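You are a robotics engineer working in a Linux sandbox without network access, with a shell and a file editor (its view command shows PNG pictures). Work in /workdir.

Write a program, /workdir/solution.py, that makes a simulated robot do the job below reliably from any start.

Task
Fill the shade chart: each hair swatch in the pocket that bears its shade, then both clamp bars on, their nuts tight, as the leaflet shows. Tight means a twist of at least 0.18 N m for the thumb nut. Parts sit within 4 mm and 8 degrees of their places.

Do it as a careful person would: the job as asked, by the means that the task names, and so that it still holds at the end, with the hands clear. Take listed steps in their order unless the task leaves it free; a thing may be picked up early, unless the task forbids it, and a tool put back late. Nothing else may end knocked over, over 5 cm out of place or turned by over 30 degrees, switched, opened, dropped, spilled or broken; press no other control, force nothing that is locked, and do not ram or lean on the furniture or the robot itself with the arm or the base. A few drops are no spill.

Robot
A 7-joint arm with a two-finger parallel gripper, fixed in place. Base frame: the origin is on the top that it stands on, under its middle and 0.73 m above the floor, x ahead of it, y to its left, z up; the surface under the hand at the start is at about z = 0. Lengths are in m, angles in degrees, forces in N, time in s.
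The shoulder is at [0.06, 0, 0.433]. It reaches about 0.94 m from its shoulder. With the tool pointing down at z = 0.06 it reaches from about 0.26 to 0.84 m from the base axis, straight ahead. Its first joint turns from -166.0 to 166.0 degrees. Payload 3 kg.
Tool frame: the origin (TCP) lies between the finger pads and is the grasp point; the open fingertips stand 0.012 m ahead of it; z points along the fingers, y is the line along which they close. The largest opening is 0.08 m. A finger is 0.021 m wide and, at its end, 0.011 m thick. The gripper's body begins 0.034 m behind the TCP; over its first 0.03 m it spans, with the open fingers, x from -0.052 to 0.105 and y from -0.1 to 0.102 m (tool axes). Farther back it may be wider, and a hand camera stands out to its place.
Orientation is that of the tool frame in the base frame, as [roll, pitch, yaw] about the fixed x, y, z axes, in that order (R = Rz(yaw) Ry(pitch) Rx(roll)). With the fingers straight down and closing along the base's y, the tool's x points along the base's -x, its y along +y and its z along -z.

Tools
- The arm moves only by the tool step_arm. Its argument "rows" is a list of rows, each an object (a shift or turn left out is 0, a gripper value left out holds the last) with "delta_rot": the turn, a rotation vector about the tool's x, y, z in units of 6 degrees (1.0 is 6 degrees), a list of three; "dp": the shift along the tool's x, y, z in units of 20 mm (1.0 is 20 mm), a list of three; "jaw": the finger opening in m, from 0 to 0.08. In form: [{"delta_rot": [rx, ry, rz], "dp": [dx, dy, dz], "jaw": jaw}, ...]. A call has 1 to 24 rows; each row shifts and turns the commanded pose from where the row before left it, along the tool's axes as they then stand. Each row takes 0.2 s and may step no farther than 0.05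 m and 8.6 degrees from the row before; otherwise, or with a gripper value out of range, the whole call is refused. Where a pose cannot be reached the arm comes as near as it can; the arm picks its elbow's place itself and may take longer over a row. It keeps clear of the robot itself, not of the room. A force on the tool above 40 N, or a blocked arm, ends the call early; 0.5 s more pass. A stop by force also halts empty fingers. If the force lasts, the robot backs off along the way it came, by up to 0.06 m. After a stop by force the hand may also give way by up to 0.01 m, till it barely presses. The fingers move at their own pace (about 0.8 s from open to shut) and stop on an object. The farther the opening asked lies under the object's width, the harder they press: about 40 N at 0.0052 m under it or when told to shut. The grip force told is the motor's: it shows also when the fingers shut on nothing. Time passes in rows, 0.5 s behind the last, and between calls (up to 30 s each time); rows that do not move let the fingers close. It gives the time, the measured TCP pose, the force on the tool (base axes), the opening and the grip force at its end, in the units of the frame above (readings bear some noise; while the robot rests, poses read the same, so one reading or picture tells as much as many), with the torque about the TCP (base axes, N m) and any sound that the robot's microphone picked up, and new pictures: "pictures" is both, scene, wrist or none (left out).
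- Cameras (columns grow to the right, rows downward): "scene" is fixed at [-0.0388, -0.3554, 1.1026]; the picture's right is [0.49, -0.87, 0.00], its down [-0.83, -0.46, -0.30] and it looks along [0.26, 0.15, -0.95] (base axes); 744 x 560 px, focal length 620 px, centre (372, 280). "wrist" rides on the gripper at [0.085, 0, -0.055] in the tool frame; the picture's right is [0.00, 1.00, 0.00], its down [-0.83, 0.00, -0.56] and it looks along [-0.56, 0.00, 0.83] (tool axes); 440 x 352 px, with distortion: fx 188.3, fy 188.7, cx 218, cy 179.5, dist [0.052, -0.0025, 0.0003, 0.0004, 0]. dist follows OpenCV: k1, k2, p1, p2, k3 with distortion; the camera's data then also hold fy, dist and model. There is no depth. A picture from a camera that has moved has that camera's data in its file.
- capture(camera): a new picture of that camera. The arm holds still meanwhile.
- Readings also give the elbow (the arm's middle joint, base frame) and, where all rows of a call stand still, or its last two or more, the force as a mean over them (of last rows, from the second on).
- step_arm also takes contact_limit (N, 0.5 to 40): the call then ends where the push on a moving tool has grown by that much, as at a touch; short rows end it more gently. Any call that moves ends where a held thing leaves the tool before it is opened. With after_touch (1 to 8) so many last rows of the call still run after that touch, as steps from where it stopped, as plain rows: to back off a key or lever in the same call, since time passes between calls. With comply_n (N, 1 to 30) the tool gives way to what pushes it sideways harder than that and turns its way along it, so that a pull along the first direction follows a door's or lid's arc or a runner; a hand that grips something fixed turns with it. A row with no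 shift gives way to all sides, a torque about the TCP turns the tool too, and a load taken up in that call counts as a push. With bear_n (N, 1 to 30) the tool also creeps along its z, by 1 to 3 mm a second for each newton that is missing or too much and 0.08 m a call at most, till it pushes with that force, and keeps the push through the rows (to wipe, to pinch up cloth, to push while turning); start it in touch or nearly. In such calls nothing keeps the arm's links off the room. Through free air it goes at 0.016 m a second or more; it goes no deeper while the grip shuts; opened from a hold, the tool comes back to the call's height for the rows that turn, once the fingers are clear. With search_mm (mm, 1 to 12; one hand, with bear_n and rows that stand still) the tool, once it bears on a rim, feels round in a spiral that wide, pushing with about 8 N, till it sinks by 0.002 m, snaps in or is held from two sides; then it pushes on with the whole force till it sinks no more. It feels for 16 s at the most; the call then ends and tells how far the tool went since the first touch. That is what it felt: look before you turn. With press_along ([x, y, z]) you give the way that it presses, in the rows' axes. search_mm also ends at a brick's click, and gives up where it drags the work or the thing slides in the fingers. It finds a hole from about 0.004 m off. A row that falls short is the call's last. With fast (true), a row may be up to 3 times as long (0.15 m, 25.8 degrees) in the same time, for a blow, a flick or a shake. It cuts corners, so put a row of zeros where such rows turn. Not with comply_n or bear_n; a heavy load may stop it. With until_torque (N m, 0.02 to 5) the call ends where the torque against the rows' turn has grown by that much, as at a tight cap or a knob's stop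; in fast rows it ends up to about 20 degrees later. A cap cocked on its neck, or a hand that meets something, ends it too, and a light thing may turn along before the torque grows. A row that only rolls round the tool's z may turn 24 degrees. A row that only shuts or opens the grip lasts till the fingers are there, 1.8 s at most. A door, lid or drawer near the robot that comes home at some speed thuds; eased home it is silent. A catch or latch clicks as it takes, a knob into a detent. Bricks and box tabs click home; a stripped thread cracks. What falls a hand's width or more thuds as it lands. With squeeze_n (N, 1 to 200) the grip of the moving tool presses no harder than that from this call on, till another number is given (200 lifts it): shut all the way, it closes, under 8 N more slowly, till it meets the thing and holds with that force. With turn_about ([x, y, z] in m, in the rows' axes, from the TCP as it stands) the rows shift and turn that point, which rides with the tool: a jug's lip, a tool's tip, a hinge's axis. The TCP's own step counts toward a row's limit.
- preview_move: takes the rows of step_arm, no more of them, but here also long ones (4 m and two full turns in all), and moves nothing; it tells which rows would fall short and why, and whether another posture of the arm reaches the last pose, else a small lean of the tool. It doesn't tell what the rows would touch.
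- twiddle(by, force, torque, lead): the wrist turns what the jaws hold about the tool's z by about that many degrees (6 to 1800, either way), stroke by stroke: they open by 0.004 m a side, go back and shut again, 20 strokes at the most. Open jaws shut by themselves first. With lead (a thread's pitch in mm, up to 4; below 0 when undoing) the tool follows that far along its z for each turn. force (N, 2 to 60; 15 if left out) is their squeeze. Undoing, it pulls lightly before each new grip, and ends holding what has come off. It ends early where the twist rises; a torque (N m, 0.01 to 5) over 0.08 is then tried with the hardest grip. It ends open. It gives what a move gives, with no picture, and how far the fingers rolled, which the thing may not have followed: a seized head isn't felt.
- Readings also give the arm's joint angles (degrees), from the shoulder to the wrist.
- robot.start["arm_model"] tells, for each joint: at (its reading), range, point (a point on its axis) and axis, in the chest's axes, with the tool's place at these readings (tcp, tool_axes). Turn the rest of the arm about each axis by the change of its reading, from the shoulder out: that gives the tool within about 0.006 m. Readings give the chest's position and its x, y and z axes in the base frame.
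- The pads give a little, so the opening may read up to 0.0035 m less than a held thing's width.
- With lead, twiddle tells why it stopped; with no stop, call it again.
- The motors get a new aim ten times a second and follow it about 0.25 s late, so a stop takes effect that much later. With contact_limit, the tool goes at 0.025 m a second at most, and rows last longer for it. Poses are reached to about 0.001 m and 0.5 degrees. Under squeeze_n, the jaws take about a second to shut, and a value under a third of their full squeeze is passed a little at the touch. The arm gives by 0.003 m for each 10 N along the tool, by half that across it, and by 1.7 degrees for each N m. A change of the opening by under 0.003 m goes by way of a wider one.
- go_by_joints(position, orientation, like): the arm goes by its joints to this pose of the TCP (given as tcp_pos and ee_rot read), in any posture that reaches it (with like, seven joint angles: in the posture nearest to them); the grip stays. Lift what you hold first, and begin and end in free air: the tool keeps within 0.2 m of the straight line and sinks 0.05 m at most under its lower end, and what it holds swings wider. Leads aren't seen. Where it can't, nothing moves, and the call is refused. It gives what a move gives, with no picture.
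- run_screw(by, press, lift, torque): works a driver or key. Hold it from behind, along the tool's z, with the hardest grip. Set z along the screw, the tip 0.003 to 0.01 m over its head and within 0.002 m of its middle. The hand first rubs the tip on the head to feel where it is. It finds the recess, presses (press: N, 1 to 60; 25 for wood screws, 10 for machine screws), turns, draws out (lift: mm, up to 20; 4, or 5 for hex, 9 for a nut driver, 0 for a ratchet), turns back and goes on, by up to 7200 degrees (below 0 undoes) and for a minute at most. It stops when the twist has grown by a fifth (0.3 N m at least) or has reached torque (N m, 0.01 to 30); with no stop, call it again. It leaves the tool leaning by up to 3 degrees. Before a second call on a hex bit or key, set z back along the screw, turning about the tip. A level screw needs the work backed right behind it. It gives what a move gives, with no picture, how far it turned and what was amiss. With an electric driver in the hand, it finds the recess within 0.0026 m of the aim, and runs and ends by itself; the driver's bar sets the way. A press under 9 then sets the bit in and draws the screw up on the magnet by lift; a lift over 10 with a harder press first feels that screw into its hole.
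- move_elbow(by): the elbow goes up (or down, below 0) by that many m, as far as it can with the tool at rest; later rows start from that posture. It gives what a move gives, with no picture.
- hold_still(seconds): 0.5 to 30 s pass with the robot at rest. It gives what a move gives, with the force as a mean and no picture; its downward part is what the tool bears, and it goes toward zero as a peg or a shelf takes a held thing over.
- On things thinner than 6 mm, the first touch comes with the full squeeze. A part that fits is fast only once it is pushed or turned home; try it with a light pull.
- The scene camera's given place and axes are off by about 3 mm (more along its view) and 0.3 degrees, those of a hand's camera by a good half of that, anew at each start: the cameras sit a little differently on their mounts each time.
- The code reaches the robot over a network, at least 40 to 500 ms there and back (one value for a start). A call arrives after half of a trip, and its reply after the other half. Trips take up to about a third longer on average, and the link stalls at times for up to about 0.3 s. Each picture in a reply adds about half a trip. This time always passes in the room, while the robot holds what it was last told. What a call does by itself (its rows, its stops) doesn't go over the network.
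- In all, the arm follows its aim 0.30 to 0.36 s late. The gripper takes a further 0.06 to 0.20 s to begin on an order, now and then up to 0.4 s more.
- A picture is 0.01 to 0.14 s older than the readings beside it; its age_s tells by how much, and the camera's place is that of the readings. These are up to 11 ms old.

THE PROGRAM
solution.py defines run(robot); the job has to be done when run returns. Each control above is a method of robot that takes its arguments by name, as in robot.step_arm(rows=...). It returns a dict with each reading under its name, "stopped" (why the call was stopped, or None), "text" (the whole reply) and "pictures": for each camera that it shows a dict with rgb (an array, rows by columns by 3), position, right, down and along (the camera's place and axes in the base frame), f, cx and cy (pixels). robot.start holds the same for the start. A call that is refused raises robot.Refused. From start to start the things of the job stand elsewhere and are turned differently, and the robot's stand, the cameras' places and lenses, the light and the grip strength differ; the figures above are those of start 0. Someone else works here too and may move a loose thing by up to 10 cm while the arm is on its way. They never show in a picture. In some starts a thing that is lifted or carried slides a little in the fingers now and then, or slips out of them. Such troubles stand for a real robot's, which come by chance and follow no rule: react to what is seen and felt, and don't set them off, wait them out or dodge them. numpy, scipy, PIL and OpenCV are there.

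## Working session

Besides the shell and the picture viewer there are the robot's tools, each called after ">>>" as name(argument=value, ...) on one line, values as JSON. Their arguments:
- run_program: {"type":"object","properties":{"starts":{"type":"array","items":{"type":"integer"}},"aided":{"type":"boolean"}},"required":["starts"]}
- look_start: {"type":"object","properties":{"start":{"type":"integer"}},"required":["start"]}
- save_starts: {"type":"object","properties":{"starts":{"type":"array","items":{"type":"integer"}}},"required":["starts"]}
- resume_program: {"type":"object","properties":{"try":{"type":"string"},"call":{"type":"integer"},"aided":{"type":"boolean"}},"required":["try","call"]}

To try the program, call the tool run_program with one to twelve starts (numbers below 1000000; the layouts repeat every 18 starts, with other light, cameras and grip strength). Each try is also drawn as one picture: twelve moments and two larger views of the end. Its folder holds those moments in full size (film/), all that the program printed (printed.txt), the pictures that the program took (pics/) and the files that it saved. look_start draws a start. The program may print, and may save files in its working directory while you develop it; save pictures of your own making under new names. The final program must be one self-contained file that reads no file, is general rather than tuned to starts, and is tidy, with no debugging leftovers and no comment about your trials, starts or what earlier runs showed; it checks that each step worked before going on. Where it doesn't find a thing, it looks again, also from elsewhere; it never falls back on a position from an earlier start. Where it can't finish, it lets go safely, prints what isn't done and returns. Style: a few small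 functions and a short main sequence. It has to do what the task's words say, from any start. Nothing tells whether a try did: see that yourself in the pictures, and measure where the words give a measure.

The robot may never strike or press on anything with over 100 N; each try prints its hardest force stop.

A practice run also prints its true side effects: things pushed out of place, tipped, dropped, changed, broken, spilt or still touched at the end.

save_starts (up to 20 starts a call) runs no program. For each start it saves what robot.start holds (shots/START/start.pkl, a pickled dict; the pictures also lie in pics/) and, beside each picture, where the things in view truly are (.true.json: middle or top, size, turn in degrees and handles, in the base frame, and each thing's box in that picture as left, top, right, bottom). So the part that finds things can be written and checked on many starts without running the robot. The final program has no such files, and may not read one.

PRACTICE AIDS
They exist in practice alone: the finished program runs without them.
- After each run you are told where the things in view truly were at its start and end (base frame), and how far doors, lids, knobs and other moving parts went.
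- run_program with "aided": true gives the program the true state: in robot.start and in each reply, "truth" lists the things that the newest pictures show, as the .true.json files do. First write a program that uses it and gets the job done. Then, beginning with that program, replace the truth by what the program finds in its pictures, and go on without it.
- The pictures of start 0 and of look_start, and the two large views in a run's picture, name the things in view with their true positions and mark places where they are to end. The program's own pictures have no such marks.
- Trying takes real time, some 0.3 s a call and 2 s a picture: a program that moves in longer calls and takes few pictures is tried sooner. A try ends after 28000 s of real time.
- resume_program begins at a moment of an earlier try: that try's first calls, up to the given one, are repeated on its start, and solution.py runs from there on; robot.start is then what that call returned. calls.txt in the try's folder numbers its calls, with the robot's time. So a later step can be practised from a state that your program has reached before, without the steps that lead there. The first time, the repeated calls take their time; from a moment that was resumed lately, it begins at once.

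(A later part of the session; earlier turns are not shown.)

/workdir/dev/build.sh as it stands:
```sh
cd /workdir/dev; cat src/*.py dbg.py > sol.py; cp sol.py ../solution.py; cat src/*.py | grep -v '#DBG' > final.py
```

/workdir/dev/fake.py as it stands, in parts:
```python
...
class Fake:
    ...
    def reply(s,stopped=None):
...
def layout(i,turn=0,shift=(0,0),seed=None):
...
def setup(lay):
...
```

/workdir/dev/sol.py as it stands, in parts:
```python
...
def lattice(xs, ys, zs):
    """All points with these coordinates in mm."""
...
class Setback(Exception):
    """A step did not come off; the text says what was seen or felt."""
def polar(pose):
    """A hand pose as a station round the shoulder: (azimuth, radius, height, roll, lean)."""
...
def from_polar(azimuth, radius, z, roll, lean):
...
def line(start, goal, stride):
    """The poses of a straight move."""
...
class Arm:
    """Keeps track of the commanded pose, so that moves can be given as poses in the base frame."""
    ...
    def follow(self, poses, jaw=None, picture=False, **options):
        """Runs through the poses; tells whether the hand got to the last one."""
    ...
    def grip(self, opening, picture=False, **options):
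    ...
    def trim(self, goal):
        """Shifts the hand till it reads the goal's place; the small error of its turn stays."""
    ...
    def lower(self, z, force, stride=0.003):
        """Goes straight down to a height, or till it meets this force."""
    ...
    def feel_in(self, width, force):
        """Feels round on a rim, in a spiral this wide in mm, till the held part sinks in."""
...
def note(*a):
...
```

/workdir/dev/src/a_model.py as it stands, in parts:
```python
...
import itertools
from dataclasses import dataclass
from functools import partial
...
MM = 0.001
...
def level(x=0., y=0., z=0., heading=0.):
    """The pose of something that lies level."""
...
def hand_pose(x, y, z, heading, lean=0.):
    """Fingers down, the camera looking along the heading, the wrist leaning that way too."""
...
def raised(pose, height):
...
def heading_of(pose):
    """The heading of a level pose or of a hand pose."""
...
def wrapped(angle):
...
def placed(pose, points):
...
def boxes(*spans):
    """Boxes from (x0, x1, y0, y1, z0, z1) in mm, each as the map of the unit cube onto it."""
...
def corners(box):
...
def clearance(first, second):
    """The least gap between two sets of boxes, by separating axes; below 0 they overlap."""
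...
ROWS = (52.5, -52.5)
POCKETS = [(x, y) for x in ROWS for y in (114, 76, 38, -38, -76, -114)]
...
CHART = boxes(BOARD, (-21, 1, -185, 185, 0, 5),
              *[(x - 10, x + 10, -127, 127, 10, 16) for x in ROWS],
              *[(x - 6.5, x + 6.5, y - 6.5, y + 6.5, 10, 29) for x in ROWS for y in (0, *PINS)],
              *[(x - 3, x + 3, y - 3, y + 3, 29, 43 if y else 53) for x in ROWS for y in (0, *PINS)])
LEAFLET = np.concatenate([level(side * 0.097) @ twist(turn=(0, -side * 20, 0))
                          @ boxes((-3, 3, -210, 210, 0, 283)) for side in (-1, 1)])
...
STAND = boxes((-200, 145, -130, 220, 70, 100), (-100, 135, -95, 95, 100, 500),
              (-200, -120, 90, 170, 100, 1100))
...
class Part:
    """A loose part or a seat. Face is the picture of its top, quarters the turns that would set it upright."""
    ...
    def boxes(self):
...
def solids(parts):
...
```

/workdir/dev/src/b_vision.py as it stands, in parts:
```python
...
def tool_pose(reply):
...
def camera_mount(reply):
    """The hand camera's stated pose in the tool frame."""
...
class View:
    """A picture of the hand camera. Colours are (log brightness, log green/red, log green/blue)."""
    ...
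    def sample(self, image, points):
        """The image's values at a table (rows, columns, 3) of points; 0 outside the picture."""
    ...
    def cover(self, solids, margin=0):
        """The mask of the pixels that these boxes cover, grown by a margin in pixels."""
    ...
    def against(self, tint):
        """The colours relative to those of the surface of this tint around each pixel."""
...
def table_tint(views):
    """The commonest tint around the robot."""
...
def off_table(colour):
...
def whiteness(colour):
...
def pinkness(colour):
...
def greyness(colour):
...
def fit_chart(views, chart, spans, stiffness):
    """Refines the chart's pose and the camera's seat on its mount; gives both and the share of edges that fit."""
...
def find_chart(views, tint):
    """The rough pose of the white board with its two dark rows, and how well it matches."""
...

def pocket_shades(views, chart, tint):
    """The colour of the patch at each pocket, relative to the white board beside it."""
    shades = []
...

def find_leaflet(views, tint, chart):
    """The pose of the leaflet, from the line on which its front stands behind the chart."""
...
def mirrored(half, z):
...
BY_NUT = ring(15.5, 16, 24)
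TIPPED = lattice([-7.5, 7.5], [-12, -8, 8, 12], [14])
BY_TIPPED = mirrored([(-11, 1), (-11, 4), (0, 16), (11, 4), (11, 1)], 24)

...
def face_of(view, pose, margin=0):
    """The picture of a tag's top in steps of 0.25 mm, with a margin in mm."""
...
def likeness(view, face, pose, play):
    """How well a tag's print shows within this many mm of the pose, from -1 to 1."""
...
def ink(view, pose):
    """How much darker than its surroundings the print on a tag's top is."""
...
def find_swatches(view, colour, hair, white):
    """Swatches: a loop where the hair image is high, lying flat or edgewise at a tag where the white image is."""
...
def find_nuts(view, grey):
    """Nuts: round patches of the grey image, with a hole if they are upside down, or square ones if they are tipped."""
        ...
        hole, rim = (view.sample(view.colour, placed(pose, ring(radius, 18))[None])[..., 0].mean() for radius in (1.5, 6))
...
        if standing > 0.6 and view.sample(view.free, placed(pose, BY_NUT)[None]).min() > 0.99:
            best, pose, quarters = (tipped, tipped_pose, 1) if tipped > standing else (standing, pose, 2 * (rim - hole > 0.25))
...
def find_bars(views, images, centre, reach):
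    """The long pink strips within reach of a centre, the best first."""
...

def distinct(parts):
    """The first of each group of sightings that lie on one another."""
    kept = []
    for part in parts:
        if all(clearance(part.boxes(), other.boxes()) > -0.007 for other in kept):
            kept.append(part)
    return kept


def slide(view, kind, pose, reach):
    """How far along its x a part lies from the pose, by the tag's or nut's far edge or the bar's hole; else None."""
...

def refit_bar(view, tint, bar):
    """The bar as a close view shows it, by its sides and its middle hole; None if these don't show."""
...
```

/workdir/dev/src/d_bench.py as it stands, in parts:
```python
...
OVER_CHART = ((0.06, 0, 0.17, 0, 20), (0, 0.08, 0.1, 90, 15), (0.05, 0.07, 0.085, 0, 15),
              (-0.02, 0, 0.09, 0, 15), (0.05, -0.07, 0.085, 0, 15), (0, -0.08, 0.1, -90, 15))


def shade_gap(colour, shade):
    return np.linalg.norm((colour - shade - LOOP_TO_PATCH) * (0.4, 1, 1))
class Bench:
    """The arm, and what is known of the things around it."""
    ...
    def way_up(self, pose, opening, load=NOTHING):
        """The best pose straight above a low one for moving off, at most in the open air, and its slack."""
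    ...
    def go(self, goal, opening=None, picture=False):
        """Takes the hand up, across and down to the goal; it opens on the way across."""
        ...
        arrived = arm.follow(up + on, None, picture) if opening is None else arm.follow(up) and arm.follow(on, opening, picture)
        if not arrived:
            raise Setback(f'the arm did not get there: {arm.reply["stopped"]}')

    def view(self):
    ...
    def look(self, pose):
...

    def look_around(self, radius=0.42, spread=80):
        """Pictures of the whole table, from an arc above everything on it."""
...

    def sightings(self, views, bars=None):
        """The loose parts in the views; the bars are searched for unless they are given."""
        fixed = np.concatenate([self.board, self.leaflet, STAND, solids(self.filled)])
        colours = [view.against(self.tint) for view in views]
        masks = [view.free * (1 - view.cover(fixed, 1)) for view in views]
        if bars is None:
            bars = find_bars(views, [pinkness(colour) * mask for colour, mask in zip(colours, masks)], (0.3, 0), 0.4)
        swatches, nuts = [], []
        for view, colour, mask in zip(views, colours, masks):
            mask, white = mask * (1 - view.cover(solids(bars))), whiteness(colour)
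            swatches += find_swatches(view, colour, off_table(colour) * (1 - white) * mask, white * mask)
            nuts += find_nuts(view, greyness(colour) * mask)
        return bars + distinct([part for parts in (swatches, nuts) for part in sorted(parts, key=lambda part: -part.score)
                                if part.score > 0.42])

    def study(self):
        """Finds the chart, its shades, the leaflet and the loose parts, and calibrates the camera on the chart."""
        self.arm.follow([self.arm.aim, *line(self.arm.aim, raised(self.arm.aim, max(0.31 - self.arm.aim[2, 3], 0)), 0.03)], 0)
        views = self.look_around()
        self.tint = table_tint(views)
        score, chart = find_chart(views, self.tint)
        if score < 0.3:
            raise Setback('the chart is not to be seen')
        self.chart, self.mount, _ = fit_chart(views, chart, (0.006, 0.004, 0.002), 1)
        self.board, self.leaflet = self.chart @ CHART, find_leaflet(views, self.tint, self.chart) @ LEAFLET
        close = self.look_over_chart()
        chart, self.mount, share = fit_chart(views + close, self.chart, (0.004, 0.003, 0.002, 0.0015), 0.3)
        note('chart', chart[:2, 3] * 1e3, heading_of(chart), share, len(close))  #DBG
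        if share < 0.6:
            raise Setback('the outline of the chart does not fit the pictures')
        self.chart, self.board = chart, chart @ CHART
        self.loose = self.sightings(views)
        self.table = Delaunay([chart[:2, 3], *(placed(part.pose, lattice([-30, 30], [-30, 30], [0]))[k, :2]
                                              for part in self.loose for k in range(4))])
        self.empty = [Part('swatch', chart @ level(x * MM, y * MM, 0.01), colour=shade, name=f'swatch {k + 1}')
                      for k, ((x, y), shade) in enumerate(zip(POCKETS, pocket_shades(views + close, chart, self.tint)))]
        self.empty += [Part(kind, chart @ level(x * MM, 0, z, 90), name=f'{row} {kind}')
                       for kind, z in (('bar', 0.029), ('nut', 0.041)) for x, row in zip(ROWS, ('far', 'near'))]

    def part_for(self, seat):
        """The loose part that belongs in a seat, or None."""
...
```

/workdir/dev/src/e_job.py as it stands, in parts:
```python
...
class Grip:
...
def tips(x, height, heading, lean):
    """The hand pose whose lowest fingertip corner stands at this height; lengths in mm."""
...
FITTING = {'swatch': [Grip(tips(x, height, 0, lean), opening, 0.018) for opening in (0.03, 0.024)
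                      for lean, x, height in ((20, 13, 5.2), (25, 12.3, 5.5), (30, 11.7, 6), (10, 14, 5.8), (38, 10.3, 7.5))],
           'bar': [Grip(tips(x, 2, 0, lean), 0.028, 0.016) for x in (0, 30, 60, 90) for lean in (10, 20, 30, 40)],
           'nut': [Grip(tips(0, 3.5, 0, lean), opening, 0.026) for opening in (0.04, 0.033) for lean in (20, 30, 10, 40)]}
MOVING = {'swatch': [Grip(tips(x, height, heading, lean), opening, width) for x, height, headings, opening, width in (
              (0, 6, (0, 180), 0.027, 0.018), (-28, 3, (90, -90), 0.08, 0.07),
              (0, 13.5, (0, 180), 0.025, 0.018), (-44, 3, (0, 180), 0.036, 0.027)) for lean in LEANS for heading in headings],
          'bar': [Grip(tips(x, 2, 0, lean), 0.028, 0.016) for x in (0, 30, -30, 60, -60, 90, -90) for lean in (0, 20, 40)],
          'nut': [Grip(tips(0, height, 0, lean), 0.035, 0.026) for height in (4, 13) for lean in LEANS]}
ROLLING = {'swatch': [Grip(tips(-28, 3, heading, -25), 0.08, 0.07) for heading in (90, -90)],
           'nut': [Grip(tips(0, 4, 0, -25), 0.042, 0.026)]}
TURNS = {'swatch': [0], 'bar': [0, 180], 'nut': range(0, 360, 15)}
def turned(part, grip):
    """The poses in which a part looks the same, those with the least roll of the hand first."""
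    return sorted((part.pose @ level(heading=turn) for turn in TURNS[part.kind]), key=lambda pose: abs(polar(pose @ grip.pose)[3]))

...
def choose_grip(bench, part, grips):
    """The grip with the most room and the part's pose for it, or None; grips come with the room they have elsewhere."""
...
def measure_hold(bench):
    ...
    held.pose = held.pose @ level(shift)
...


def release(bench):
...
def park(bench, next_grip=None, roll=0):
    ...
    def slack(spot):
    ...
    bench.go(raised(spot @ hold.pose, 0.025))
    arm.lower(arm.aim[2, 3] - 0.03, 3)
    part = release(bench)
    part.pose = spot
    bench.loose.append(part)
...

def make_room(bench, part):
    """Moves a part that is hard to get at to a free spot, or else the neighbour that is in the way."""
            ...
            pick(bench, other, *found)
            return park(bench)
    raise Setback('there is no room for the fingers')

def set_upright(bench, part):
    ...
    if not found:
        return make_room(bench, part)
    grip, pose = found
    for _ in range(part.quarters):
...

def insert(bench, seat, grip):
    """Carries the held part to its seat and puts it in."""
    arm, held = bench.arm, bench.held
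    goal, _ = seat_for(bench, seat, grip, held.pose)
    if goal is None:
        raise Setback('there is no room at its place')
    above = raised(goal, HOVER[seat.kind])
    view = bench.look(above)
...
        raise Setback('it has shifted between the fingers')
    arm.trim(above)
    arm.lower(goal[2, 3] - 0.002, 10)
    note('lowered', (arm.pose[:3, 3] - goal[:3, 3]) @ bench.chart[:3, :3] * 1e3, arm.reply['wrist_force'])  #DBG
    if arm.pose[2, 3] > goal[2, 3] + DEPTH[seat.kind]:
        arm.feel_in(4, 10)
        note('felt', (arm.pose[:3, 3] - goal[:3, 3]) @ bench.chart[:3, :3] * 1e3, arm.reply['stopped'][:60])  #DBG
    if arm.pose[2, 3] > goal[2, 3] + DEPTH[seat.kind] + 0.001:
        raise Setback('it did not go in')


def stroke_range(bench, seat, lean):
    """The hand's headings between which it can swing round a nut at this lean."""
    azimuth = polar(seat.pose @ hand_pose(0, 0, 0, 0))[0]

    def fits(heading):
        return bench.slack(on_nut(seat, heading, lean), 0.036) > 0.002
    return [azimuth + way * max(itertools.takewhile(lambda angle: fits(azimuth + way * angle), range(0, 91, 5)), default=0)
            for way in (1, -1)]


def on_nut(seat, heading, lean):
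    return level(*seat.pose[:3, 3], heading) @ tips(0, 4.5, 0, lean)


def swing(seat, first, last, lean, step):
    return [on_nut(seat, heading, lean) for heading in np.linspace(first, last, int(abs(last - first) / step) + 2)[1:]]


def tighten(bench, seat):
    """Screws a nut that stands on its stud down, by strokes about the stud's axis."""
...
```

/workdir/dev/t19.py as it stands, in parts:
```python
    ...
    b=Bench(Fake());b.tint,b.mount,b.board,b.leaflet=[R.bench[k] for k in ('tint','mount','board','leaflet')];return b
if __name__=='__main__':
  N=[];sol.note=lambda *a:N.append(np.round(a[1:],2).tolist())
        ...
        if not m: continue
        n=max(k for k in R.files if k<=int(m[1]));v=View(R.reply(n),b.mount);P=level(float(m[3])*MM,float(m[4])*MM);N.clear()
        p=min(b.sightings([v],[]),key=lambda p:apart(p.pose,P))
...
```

```bash
cd /workdir/dev; python - <<'E'
s=open('src/b_vision.py').read()
s=s.replace("TIPPED = lattice([-7.5, 7.5], [-12, -8, 8, 12], [14])","TIPPED = lattice([-7, 0, 7], [-11, -5, 5, 11], [14])")
s=s.replace("BY_TIPPED = mirrored([(-11, 1), (-11, 4), (0, 16), (11, 4), (11, 1)], 24)","BY_TIPPED = mirrored([(-12, 2), (-12, 6), (-5, 16), (5, 16), (12, 6), (12, 2)], 24)")
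open('src/b_vision.py','w').write(s)
s=open('t19.py').read().replace("v=View(R.reply(n),b.mount);P=","v=View(R.reply(n),b.mount if b.mount[0,3]>.05 else camera_mount(R.reply(n))@b.mount);P=")
open('t19.py','w').write(s)
E
sh build.sh; python t19.py | tail -n +11
```

```text
ODD 015_start16 137 swatch swatch 2 4.4797835268150045e-06 0.009984493
ODD 017_start0 108 nut nut 0 0.004714758985004679 0.033514023
[0.01 0.23 0.23 0.24 0.24 0.24 0.26 0.27 0.28 0.28 0.29 0.29 0.29 0.3  0.3  0.3  0.31 0.31 0.31 0.32 0.32 0.32 0.33 0.33 0.33 0.34 0.34 0.34 0.34 0.35 0.35 0.36 0.37 0.38 0.39 0.39 0.4  0.4  0.4  0.41 0.42 0.42 0.44
 0.45 0.45 0.46 0.47 0.49 0.52 0.54 0.54 0.54 0.55 0.56 0.58 0.6  0.6  0.75 0.82 0.82 0.88]
[[ 0.99  1.    1.    1.    1.    1.    1.    0.99  1.    1.    1.    1.    1.    1.  ]
 [ 0.85  0.79  0.81  0.83  0.95  0.88  0.9   0.84  0.71  0.84  0.91  0.88  0.92  0.88]
 [ 0.    0.01 -0.01  0.02  0.01 -0.   -0.   -0.01 -0.04  0.02  0.01 -0.01 -0.01 -0.04]
 [ 0.03  0.04  0.04  0.02  0.03  0.02  0.04  0.03  0.05  0.03  0.03  0.04  0.03  0.03]]
```

```bash
cd /workdir/dev; python - <<'E'
def sub(f,a,b):
    s=open('src/'+f).read(); assert s.count(a)==1,(f,a,s.count(a)); open('src/'+f,'w').write(s.replace(a,b))
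def cut(f,a,b,new):
    s=open('src/'+f).read(); i=s.index(a); j=s.index(b,i) if b else len(s); open('src/'+f,'w').write(s[:i]+new+s[j:])
sub('b_vision.py',"        note('nut', float(standing), float(tipped), float(rim - hole), float(ink(view, pose)))  #DBG\n","")
sub('b_vision.py',"def pocket_shades(views, chart, tint):","def pocket_shades(views, chart):")
cut('b_vision.py','def distinct','def slide','''def distinct(parts):
    """The first of each group of sightings that lie on one another; a dark loop can pass for a nut, so nuts give way."""
    kept = []
    for part in sorted(parts, key=lambda part: part.kind == 'nut'):
        if all(clearance(part.boxes(), other.boxes()) > -0.007 for other in kept if (other.kind == 'bar') == (part.kind == 'bar')):
            kept.append(part)
    return kept


''')
sub('b_vision.py','''def refit_bar(''','''def bar_sits(view, tint, pose):
    """Whether a bar shows at this pose, with both of its ends in their places."""
    pink = pinkness(view.against(tint))
    shares = [[view.sample(pink, placed(pose, lattice([end * x], [-5, 0, 5], [12]))[None]).mean() for x in (150, 156.5)] for end in (-1, 1)]
    note('ends', np.round(shares, 2).tolist())  #DBG
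    return all(inside - outside > 0.4 for inside, outside in shares)


def refit_bar(''')
sub('d_bench.py','''def shade_gap''','''ARCS = ((0.42, 80), (0.3, 125), (0.54, 110))


def shade_gap''')
sub('d_bench.py','(0, -0.08, 0.1, -90, 15))\n\n\nARCS','(0, -0.08, 0.1, -90, 15))\nARCS')
sub('d_bench.py','''        if not arrived:
            raise Setback(f'the arm did not get there: {arm.reply["stopped"]}')
''','''        self.check_hold()
        if not arrived:
            raise Setback(f'the arm did not get there: {arm.reply["stopped"]}')

    def check_hold(self):
        if self.held is not None and self.arm.gap < 0.008:
            self.held = None
            raise Setback('it has slipped out of the fingers')
''')
cut('d_bench.py','    def look_around','    def sightings','''    def look_from(self, poses):
        """The views from those of the poses that the hand can get to."""
        views = []
        for pose in poses:
            if self.slack(pose, self.arm.gap, passing=True) > 0:
                with suppress(Setback):
                    views.append(self.look(pose))
        return views

    def look_around(self, radius, spread):
        """Views of the table from an arc above everything on it."""
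        azimuths = np.linspace(-spread, spread, 6) * (1 if polar(self.arm.aim)[0] < 0 else -1)
        return self.look_from(from_polar(azimuth, radius, 0.31, 0, 25) for azimuth in azimuths)

    def look_over_chart(self):
        return self.look_from(self.chart @ hand_pose(*where) for where in OVER_CHART)

''')
cut('d_bench.py','    def sightings','    def part_for','''    def sightings(self, views, bars=None):
        """The loose parts in the views; the bars are searched for unless they are given."""
        fixed = np.concatenate([self.board, self.leaflet, STAND, solids(self.filled)])
        colours = [view.against(self.tint) for view in views]
        masks = [view.free * (1 - view.cover(fixed, 1)) for view in views]
        if bars is None:
            bars = find_bars(views, [pinkness(colour) * mask for colour, mask in zip(colours, masks)], (0.3, 0), 0.4)
        parts = []
        for view, colour, mask in zip(views, colours, masks):
            mask, white = mask * (1 - view.cover(solids(bars))), whiteness(colour)
            parts += find_swatches(view, colour, off_table(colour) * (1 - white) * mask, white * mask)
            parts += find_nuts(view, greyness(colour) * mask)
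        return bars + distinct(sorted((part for part in parts if part.score > 0.42), key=lambda part: -part.score))

    def search(self, seat):
        """Finds the loose parts anew, from more and more places until the one for this seat shows."""
        views = []
        for arc in ARCS:
            views += self.look_around(*arc)
            self.loose = self.sightings(views)
            if self.part_for(seat):
                return

    def locate_chart(self):
        """Finds the chart and the leaflet, and calibrates the camera on the chart; gives the views taken."""
        views = []
        for arc in ARCS:
            views += self.look_around(*arc)
            self.tint = table_tint(views)
            score, chart = find_chart(views, self.tint)
            if score > 0.3:
                self.chart, self.mount, _ = fit_chart(views, chart, (0.006, 0.004, 0.002), 1)
                self.board, self.leaflet = self.chart @ CHART, find_leaflet(views, self.tint, self.chart) @ LEAFLET
                close = self.look_over_chart()
                self.chart, self.mount, share = fit_chart(views + close, self.chart, (0.004, 0.003, 0.002, 0.0015), 0.3)
                note('chart', self.chart[:2, 3] * 1e3, heading_of(self.chart), share, len(close))  #DBG
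                if share > 0.6:
                    return views, close
        raise Setback('the chart is not to be seen')

    def study(self):
        """Finds the chart, its seats with their shades, and the loose parts."""
        arm = self.arm
        arm.follow([arm.aim, *line(arm.aim, raised(arm.aim, max(0.31 - arm.aim[2, 3], 0)), 0.03)], 0)
        views, close = self.locate_chart()
        self.board = self.chart @ CHART
        self.loose = self.sightings(views)
        spots = [placed(part.pose, lattice([-30, 30], [-30, 30], [0])) for part in self.loose]
        self.table = Delaunay(np.concatenate([corners(self.board[0]), *spots])[:, :2])
        shades = pocket_shades(views + close, self.chart)
        self.empty = [Part('swatch', self.chart @ level(x * MM, y * MM, 0.01), colour=shade, name=f'swatch {k + 1}')
                      for k, ((x, y), shade) in enumerate(zip(POCKETS, shades))]
        self.empty += [Part(kind, self.chart @ level(x * MM, 0, z, 90), name=f'{row} {kind}')
                       for kind, z in (('bar', 0.029), ('nut', 0.041)) for x, row in zip(ROWS, ('far', 'near'))]

''')
sub('a_model.py','from dataclasses','from contextlib import suppress\nfrom dataclasses')
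sub('e_job.py','''    return sorted((part.pose @ level(heading=turn) for turn in TURNS[part.kind]), key''','''    turns = (0, 180) if (part.kind, part.quarters) == ('nut', 1) else TURNS[part.kind]
    return sorted((part.pose @ level(heading=turn) for turn in turns), key''')
sub('e_job.py',' - 0.0)',')')
sub('e_job.py','''    held.face = face_of(view, view.tool @ held.pose)
''','''    held.face = face_of(view, view.tool @ held.pose)
''')
sub('e_job.py','def make_room(bench, part):','def make_room(bench, part, next_grip=None):')
sub('e_job.py','            return park(bench)\n','            return park(bench, next_grip if other is part else None)\n')
sub('e_job.py','        return make_room(bench, part)\n    grip, pose','        return make_room(bench, part, ROLLING[part.kind][0])\n    grip, pose')
sub('e_job.py','''    arm.lower(arm.aim[2, 3] - 0.03, 3)
''','''    arm.lower(arm.aim[2, 3] - 0.03, 3)
    bench.check_hold()
''')
cut('e_job.py','def insert(',None,'''def insert(bench, seat, grip):
    """Carries the held part to its seat and puts it in."""
    arm, held = bench.arm, bench.held
    goal, _ = seat_for(bench, seat, grip, held.pose)
    if goal is None:
        raise Setback('there is no room at its place')
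    above = raised(goal, HOVER[seat.kind])
    view = bench.look(above)
    note('carried', arm.gap, likeness(view, held.face, view.tool @ held.pose, 0.5), likeness(view, held.face, view.tool @ held.pose, 6))  #DBG
    if seat.kind == 'swatch' and likeness(view, held.face, view.tool @ held.pose, 0.5) < 0.5:
        raise Setback('it has shifted between the fingers')
    arm.trim(above)
    bench.check_hold()
    arm.lower(goal[2, 3] - 0.002, 10)
    bench.check_hold()
    note('lowered', (arm.pose[:3, 3] - goal[:3, 3]) @ bench.chart[:3, :3] * 1e3, arm.reply['wrist_force'])  #DBG
    if arm.pose[2, 3] > goal[2, 3] + DEPTH[seat.kind]:
        arm.feel_in(4, 10)
        note('felt', (arm.pose[:3, 3] - goal[:3, 3]) @ bench.chart[:3, :3] * 1e3, arm.reply['stopped'][:60])  #DBG
    if arm.pose[2, 3] > goal[2, 3] + DEPTH[seat.kind] + 0.001:
        raise Setback('it did not go in')


def check_seat(bench, seat, grip):
    """Lets go of the part in the seat and looks at it; one that does not sit right is gripped again."""
    arm, part = bench.arm, release(bench)
    pose = arm.pose @ part.pose
    part.pose = level(*pose[:2, 3], seat.pose[2, 3], heading_of(pose))
    if seat.kind == 'swatch':
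        view = bench.look(bench.way_up(arm.aim, arm.gap)[0])
        note('sits', likeness(view, part.face, seat.pose, 2), likeness(view, part.face, seat.pose, 6))  #DBG
        sits = likeness(view, part.face, seat.pose, 2) > 0.4
    else:
        sits = bar_sits(bench.look(bench.chart @ hand_pose(*OVER_CHART[0])), bench.tint, seat.pose)
    if not sits:
        bench.loose.append(part)
        pick(bench, part, grip, part.pose)
        raise Setback('it does not sit right')


def attempt(bench, seat):
    """One go at a seat; tells whether it is filled now, or whether its part was only made ready."""
    part = bench.part_for(seat) and look_at(bench, bench.part_for(seat))
    if part is None:
        raise Setback('it is not to be seen')
    if seat.kind == 'swatch' and part is not bench.part_for(seat):
        return False
    if part.quarters:
        set_upright(bench, part)
        return False
    grips = ((grip, seat_for(bench, seat, grip, np.linalg.inv(grip.pose))[1]) for grip in FITTING[part.kind])
    found = choose_grip(bench, part, grips)
    if not found:
        make_room(bench, part)
        return False
    note('grip', FITTING[part.kind].index(found[0]), polar(found[0].pose)[4], found[0].pose[0, 3], found[0].opening)  #DBG
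    pick(bench, part, *found)
    measure_hold(bench)
    insert(bench, seat, found[0])
    if seat.kind == 'nut':
        release(bench)
    else:
        check_seat(bench, seat, found[0])
    return True


def fill(bench, seats):
    """Brings the right parts to the seats. After a setback, a seat waits till the others have had their turn."""
    waiting, lost_track = list(seats), False
    for _ in range(3 * len(seats) + 10):
        seat = waiting[0]
        note('=====', seat.name)  #DBG
        try:
            if bench.held is not None:
                park(bench)
            if lost_track:
                bench.search(seat)
                lost_track = False
            if attempt(bench, seat):
                bench.empty.remove(seat)
                bench.filled.append(waiting.pop(0))
        except Setback as setback:
            print(f'{seat.name}: {setback}')
            note('SETBACK', seat.name, setback)  #DBG
            waiting, lost_track = waiting[1:] + [seat], lost_track or bench.held is None
        if not waiting:
            return
    raise Setback(f'{waiting[0].name} could not be fitted')


# ---------------------------------------------------------------- tightening

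TIGHT = 0.3
LEAST_TURN, USUAL_TURN, MOST_TURN = 1400, 2400, 4000


def on_nut(seat, heading, lean):
    return level(*seat.pose[:3, 3], heading) @ tips(0, 4.5, 0, lean)


def stroke_range(bench, seat, lean):
    """The hand's headings between which it can swing round a nut at this lean."""
    azimuth = polar(seat.pose @ hand_pose(0, 0, 0, 0))[0]

    def fits(way, angle):
        return bench.slack(on_nut(seat, azimuth + way * angle, lean), 0.036) > 0.002
    return [azimuth + way * max(itertools.takewhile(partial(fits, way), range(0, 91, 5)), default=0) for way in (1, -1)]


def swing(arm, seat, lean, heading, step):
    """The poses of a swing round the nut from where the hand is; the first stands still, for the fingers to move."""
    now = heading_of(arm.aim)
    now = polar(arm.aim)[0] + wrapped(now - polar(arm.aim)[0])
    return [arm.aim, *(on_nut(seat, at, lean) for at in np.linspace(now, heading, int(abs(heading - now) / step) + 2)[1:])]


def pull_tight(arm, poses):
    """Turns the nut on step by step with the hardest grip; tells whether it came to bear the twist that is tight."""
    idle, before = arm.reply['ft_torque'][2], 0
    arm.grip(0, squeeze_n=200)
    for pose in poses:
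        arm.follow([pose])
        borne = arm.reply['ft_torque'][2] - idle
        note('twist', round(borne, 2))  #DBG
        if min(before, borne) > TIGHT:
            return True
        before = borne
    return False


def tighten(bench, seat):
    """Screws a nut that stands on its stud down, by strokes about the stud's axis with a light grip, and pulls it tight."""
    arm = bench.arm
    lean, first, last = max(((lean, *stroke_range(bench, seat, lean)) for lean in (0, 10, 20, 30, 40)),
                            key=lambda stroke: stroke[1] - stroke[2] - 2 * stroke[0])
    note('range', lean, first, last)  #DBG
    to, middle = partial(swing, arm, seat, lean), (first + last) / 2
    arm.follow([arm.aim, *line(arm.aim, on_nut(seat, middle, lean), 0.003)], 0.036)
    arm.trim(on_nut(seat, middle, lean))
    turned, resists, tight = 0, False, False
    while not tight and turned < MOST_TURN and first > last:
        arm.follow(to(first, 20), 0.035, fast=True)
        if resists or turned > USUAL_TURN:
            tight, resists = pull_tight(arm, to(last, 3)[1:21]), False
        else:
            resists = not arm.follow(to(last, 8), 0, squeeze_n=12, until_torque=0.13)
        turned += wrapped(first - heading_of(arm.aim) - 90) + 90
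        note('stroke', round(turned), resists, tight, arm.gap)  #DBG
        if arm.gap < 0.02:
            break
    arm.follow(to(middle, 8), 0.035)
    if not tight or turned < LEAST_TURN:
        raise Setback(f'the {seat.name} ' + ('is stuck before it is down' if tight else 'does not get tight'))


# ---------------------------------------------------------------- the job

def withdraw(bench):
    """Sets down what the hand still holds, and takes the hand clear of everything."""
    arm = bench.arm
    with suppress(Setback):
        if bench.held is not None:
            park(bench)
    if bench.held is not None:
        arm.lower(0.02, 3)
        release(bench)
    with suppress(Setback):
        bench.go(from_polar(polar(arm.aim)[0], 0.38, 0.3, 0, 0))


def run(robot):
    bench, tightened = Bench(robot), []
    try:
        bench.study()
        seats = list(bench.empty)
        for step in (seats[:6], seats[6:12], seats[12:14]):
            fill(bench, step)
            bench.look_over_chart()  #DBG
        for seat in seats[14:]:
            fill(bench, [seat])
            tighten(bench, seat)
            tightened.append(seat)
        print('The chart is filled, both bars are on and both nuts are tight.')
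    except (Setback, robot.Refused) as trouble:
        missing = ', '.join(seat.name for seat in bench.empty) if bench.empty or bench.filled else 'all parts'
        print(f'Not done, because {trouble}. Not fitted: {missing or "none"}. Nuts not tight: {2 - len(tightened)}.')
    withdraw(bench)
''')
E
sh build.sh; cat > h1.py <<'E'
from fake import *
sol.View=lambda r,m:type('V',(),{'colour':None,'tool':tool_pose(r)})();sol.slide=lambda *a:0.;sol.refit_bar=lambda *a:None;sol.face_of=lambda *a:0;sol.likeness=lambda *a:1;sol.bar_sits=lambda *a:True
Bench.sightings=lambda s,v,b=None:[Part(p.kind,p.pose,1,p.colour,p.name,None,p.quarters) for p in s.loose]
Bench.look_around=lambda s,*a:[]
Arm.raise_elbow=lambda s:None
sol.pull_tight=lambda arm,poses:(arm.grip(0),arm.follow(poses))[1]
_pick=sol.pick
def pick(bench,part,grip,pose):
    bench.arm.robot.width=grip.width
    for n,G in (('',FITTING),('m',MOVING),('r',ROLLING)):
        if grip in G.get(part.kind,[]): ev.append(f'{n}{part.kind[0]}{G[part.kind].index(grip)}')
    return _pick(bench,part,grip,pose)
sol.pick=pick
def nt(*a):
    if a[0]=='go' and a[3]>2: ev.append('~')
    if a[0]=='range': ev.append(f'({a[1]},{round(a[2]-a[3])})')
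    if a[0]=='SETBACK': ev.append(f'[{a[1]}: {a[2]}]')
sol.note=nt
def trial(lay,label,over=()):
    global ev
    robot,bench=setup(lay);ev=[];t=time.time();seats=list(bench.empty)
    for k in over: bench.loose[k].quarters=2*(bench.loose[k].kind!='bar')
    try:
        with contextlib.redirect_stdout(io.StringIO()):
            for step in (seats[:6], seats[6:12], seats[12:14]): fill(bench, step)
            for seat in seats[14:]: fill(bench,[seat]);tighten(bench,seat)
    except Setback as e: ev.append(f'FAIL {e}')
    withdraw(bench)
    print(label,' '.join(e for e in ev if e!='~' and not(e[0] in 'sbn' and e[1:].isdigit()))[:330],'|',ev.count('~'),robot.rows,round(time.time()-t),flush=True)
if __name__=='__main__':
    for i in map(int,sys.argv[1:]): trial(layout(i),i)
E
(python h1.py 0 2 4 6 8 10 12 14 16 > h_a.txt 2>&1 &) ; timeout 560 python h1.py 1 3 5 7 9 11 13 15 17 > h_b.txt 2>&1; cat h_a.txt h_b.txt
```

```text
0 mb7 ms15 ms29 (0,180) (20,130) | 9 2382 44
2 ms10 ms20 ms2 (0,180) (20,125) | 11 2370 37
4 ms0 ms32 ms13 ms0 (0,180) (20,125) | 12 2429 34
6 ms25 (0,180) (30,160) | 9 2259 34
8 ms25 ms11 ms2 ms10 ms10 ms20 (0,180) (30,155) | 13 2631 54
10 ms20 ms39 ms0 ms11 (0,180) (20,125) | 11 2494 40
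12 ms0 ms21 (0,180) (20,125) | 9 2316 29
14 ms0 (0,180) (30,155) | 8 2221 24
1 ms21 ms10 ms20 (0,180) (20,130) | 14 2439 48
3 ms0 ms0 ms11 (0,180) (20,130) | 11 2367 38
5 ms20 ms10 ms20 (0,180) (20,125) | 10 2367 36
7 ms10 (0,180) (20,135) | 8 2204 29
9 ms10 ms22 ms22 (0,180) (30,150) | 10 2365 42
11 ms10 ms10 ms10 (0,180) (30,150) | 12 2416 35
13 ms10 ms0 ms20 (0,180) (30,150) | 11 2355 35
15 ms20 ms20 ms14 ms12 (0,180) (20,120) | 14 2458 37
17 ms10 ms12 (0,180) (20,125) | 8 2330 31
```

```bash
cd /workdir/dev; sleep 20; tail -1 h_a.txt; sh build.sh
```

```text
16 ms21 ms0 ms14 ms14 (0,180) (20,90) | 14 2557 49
```

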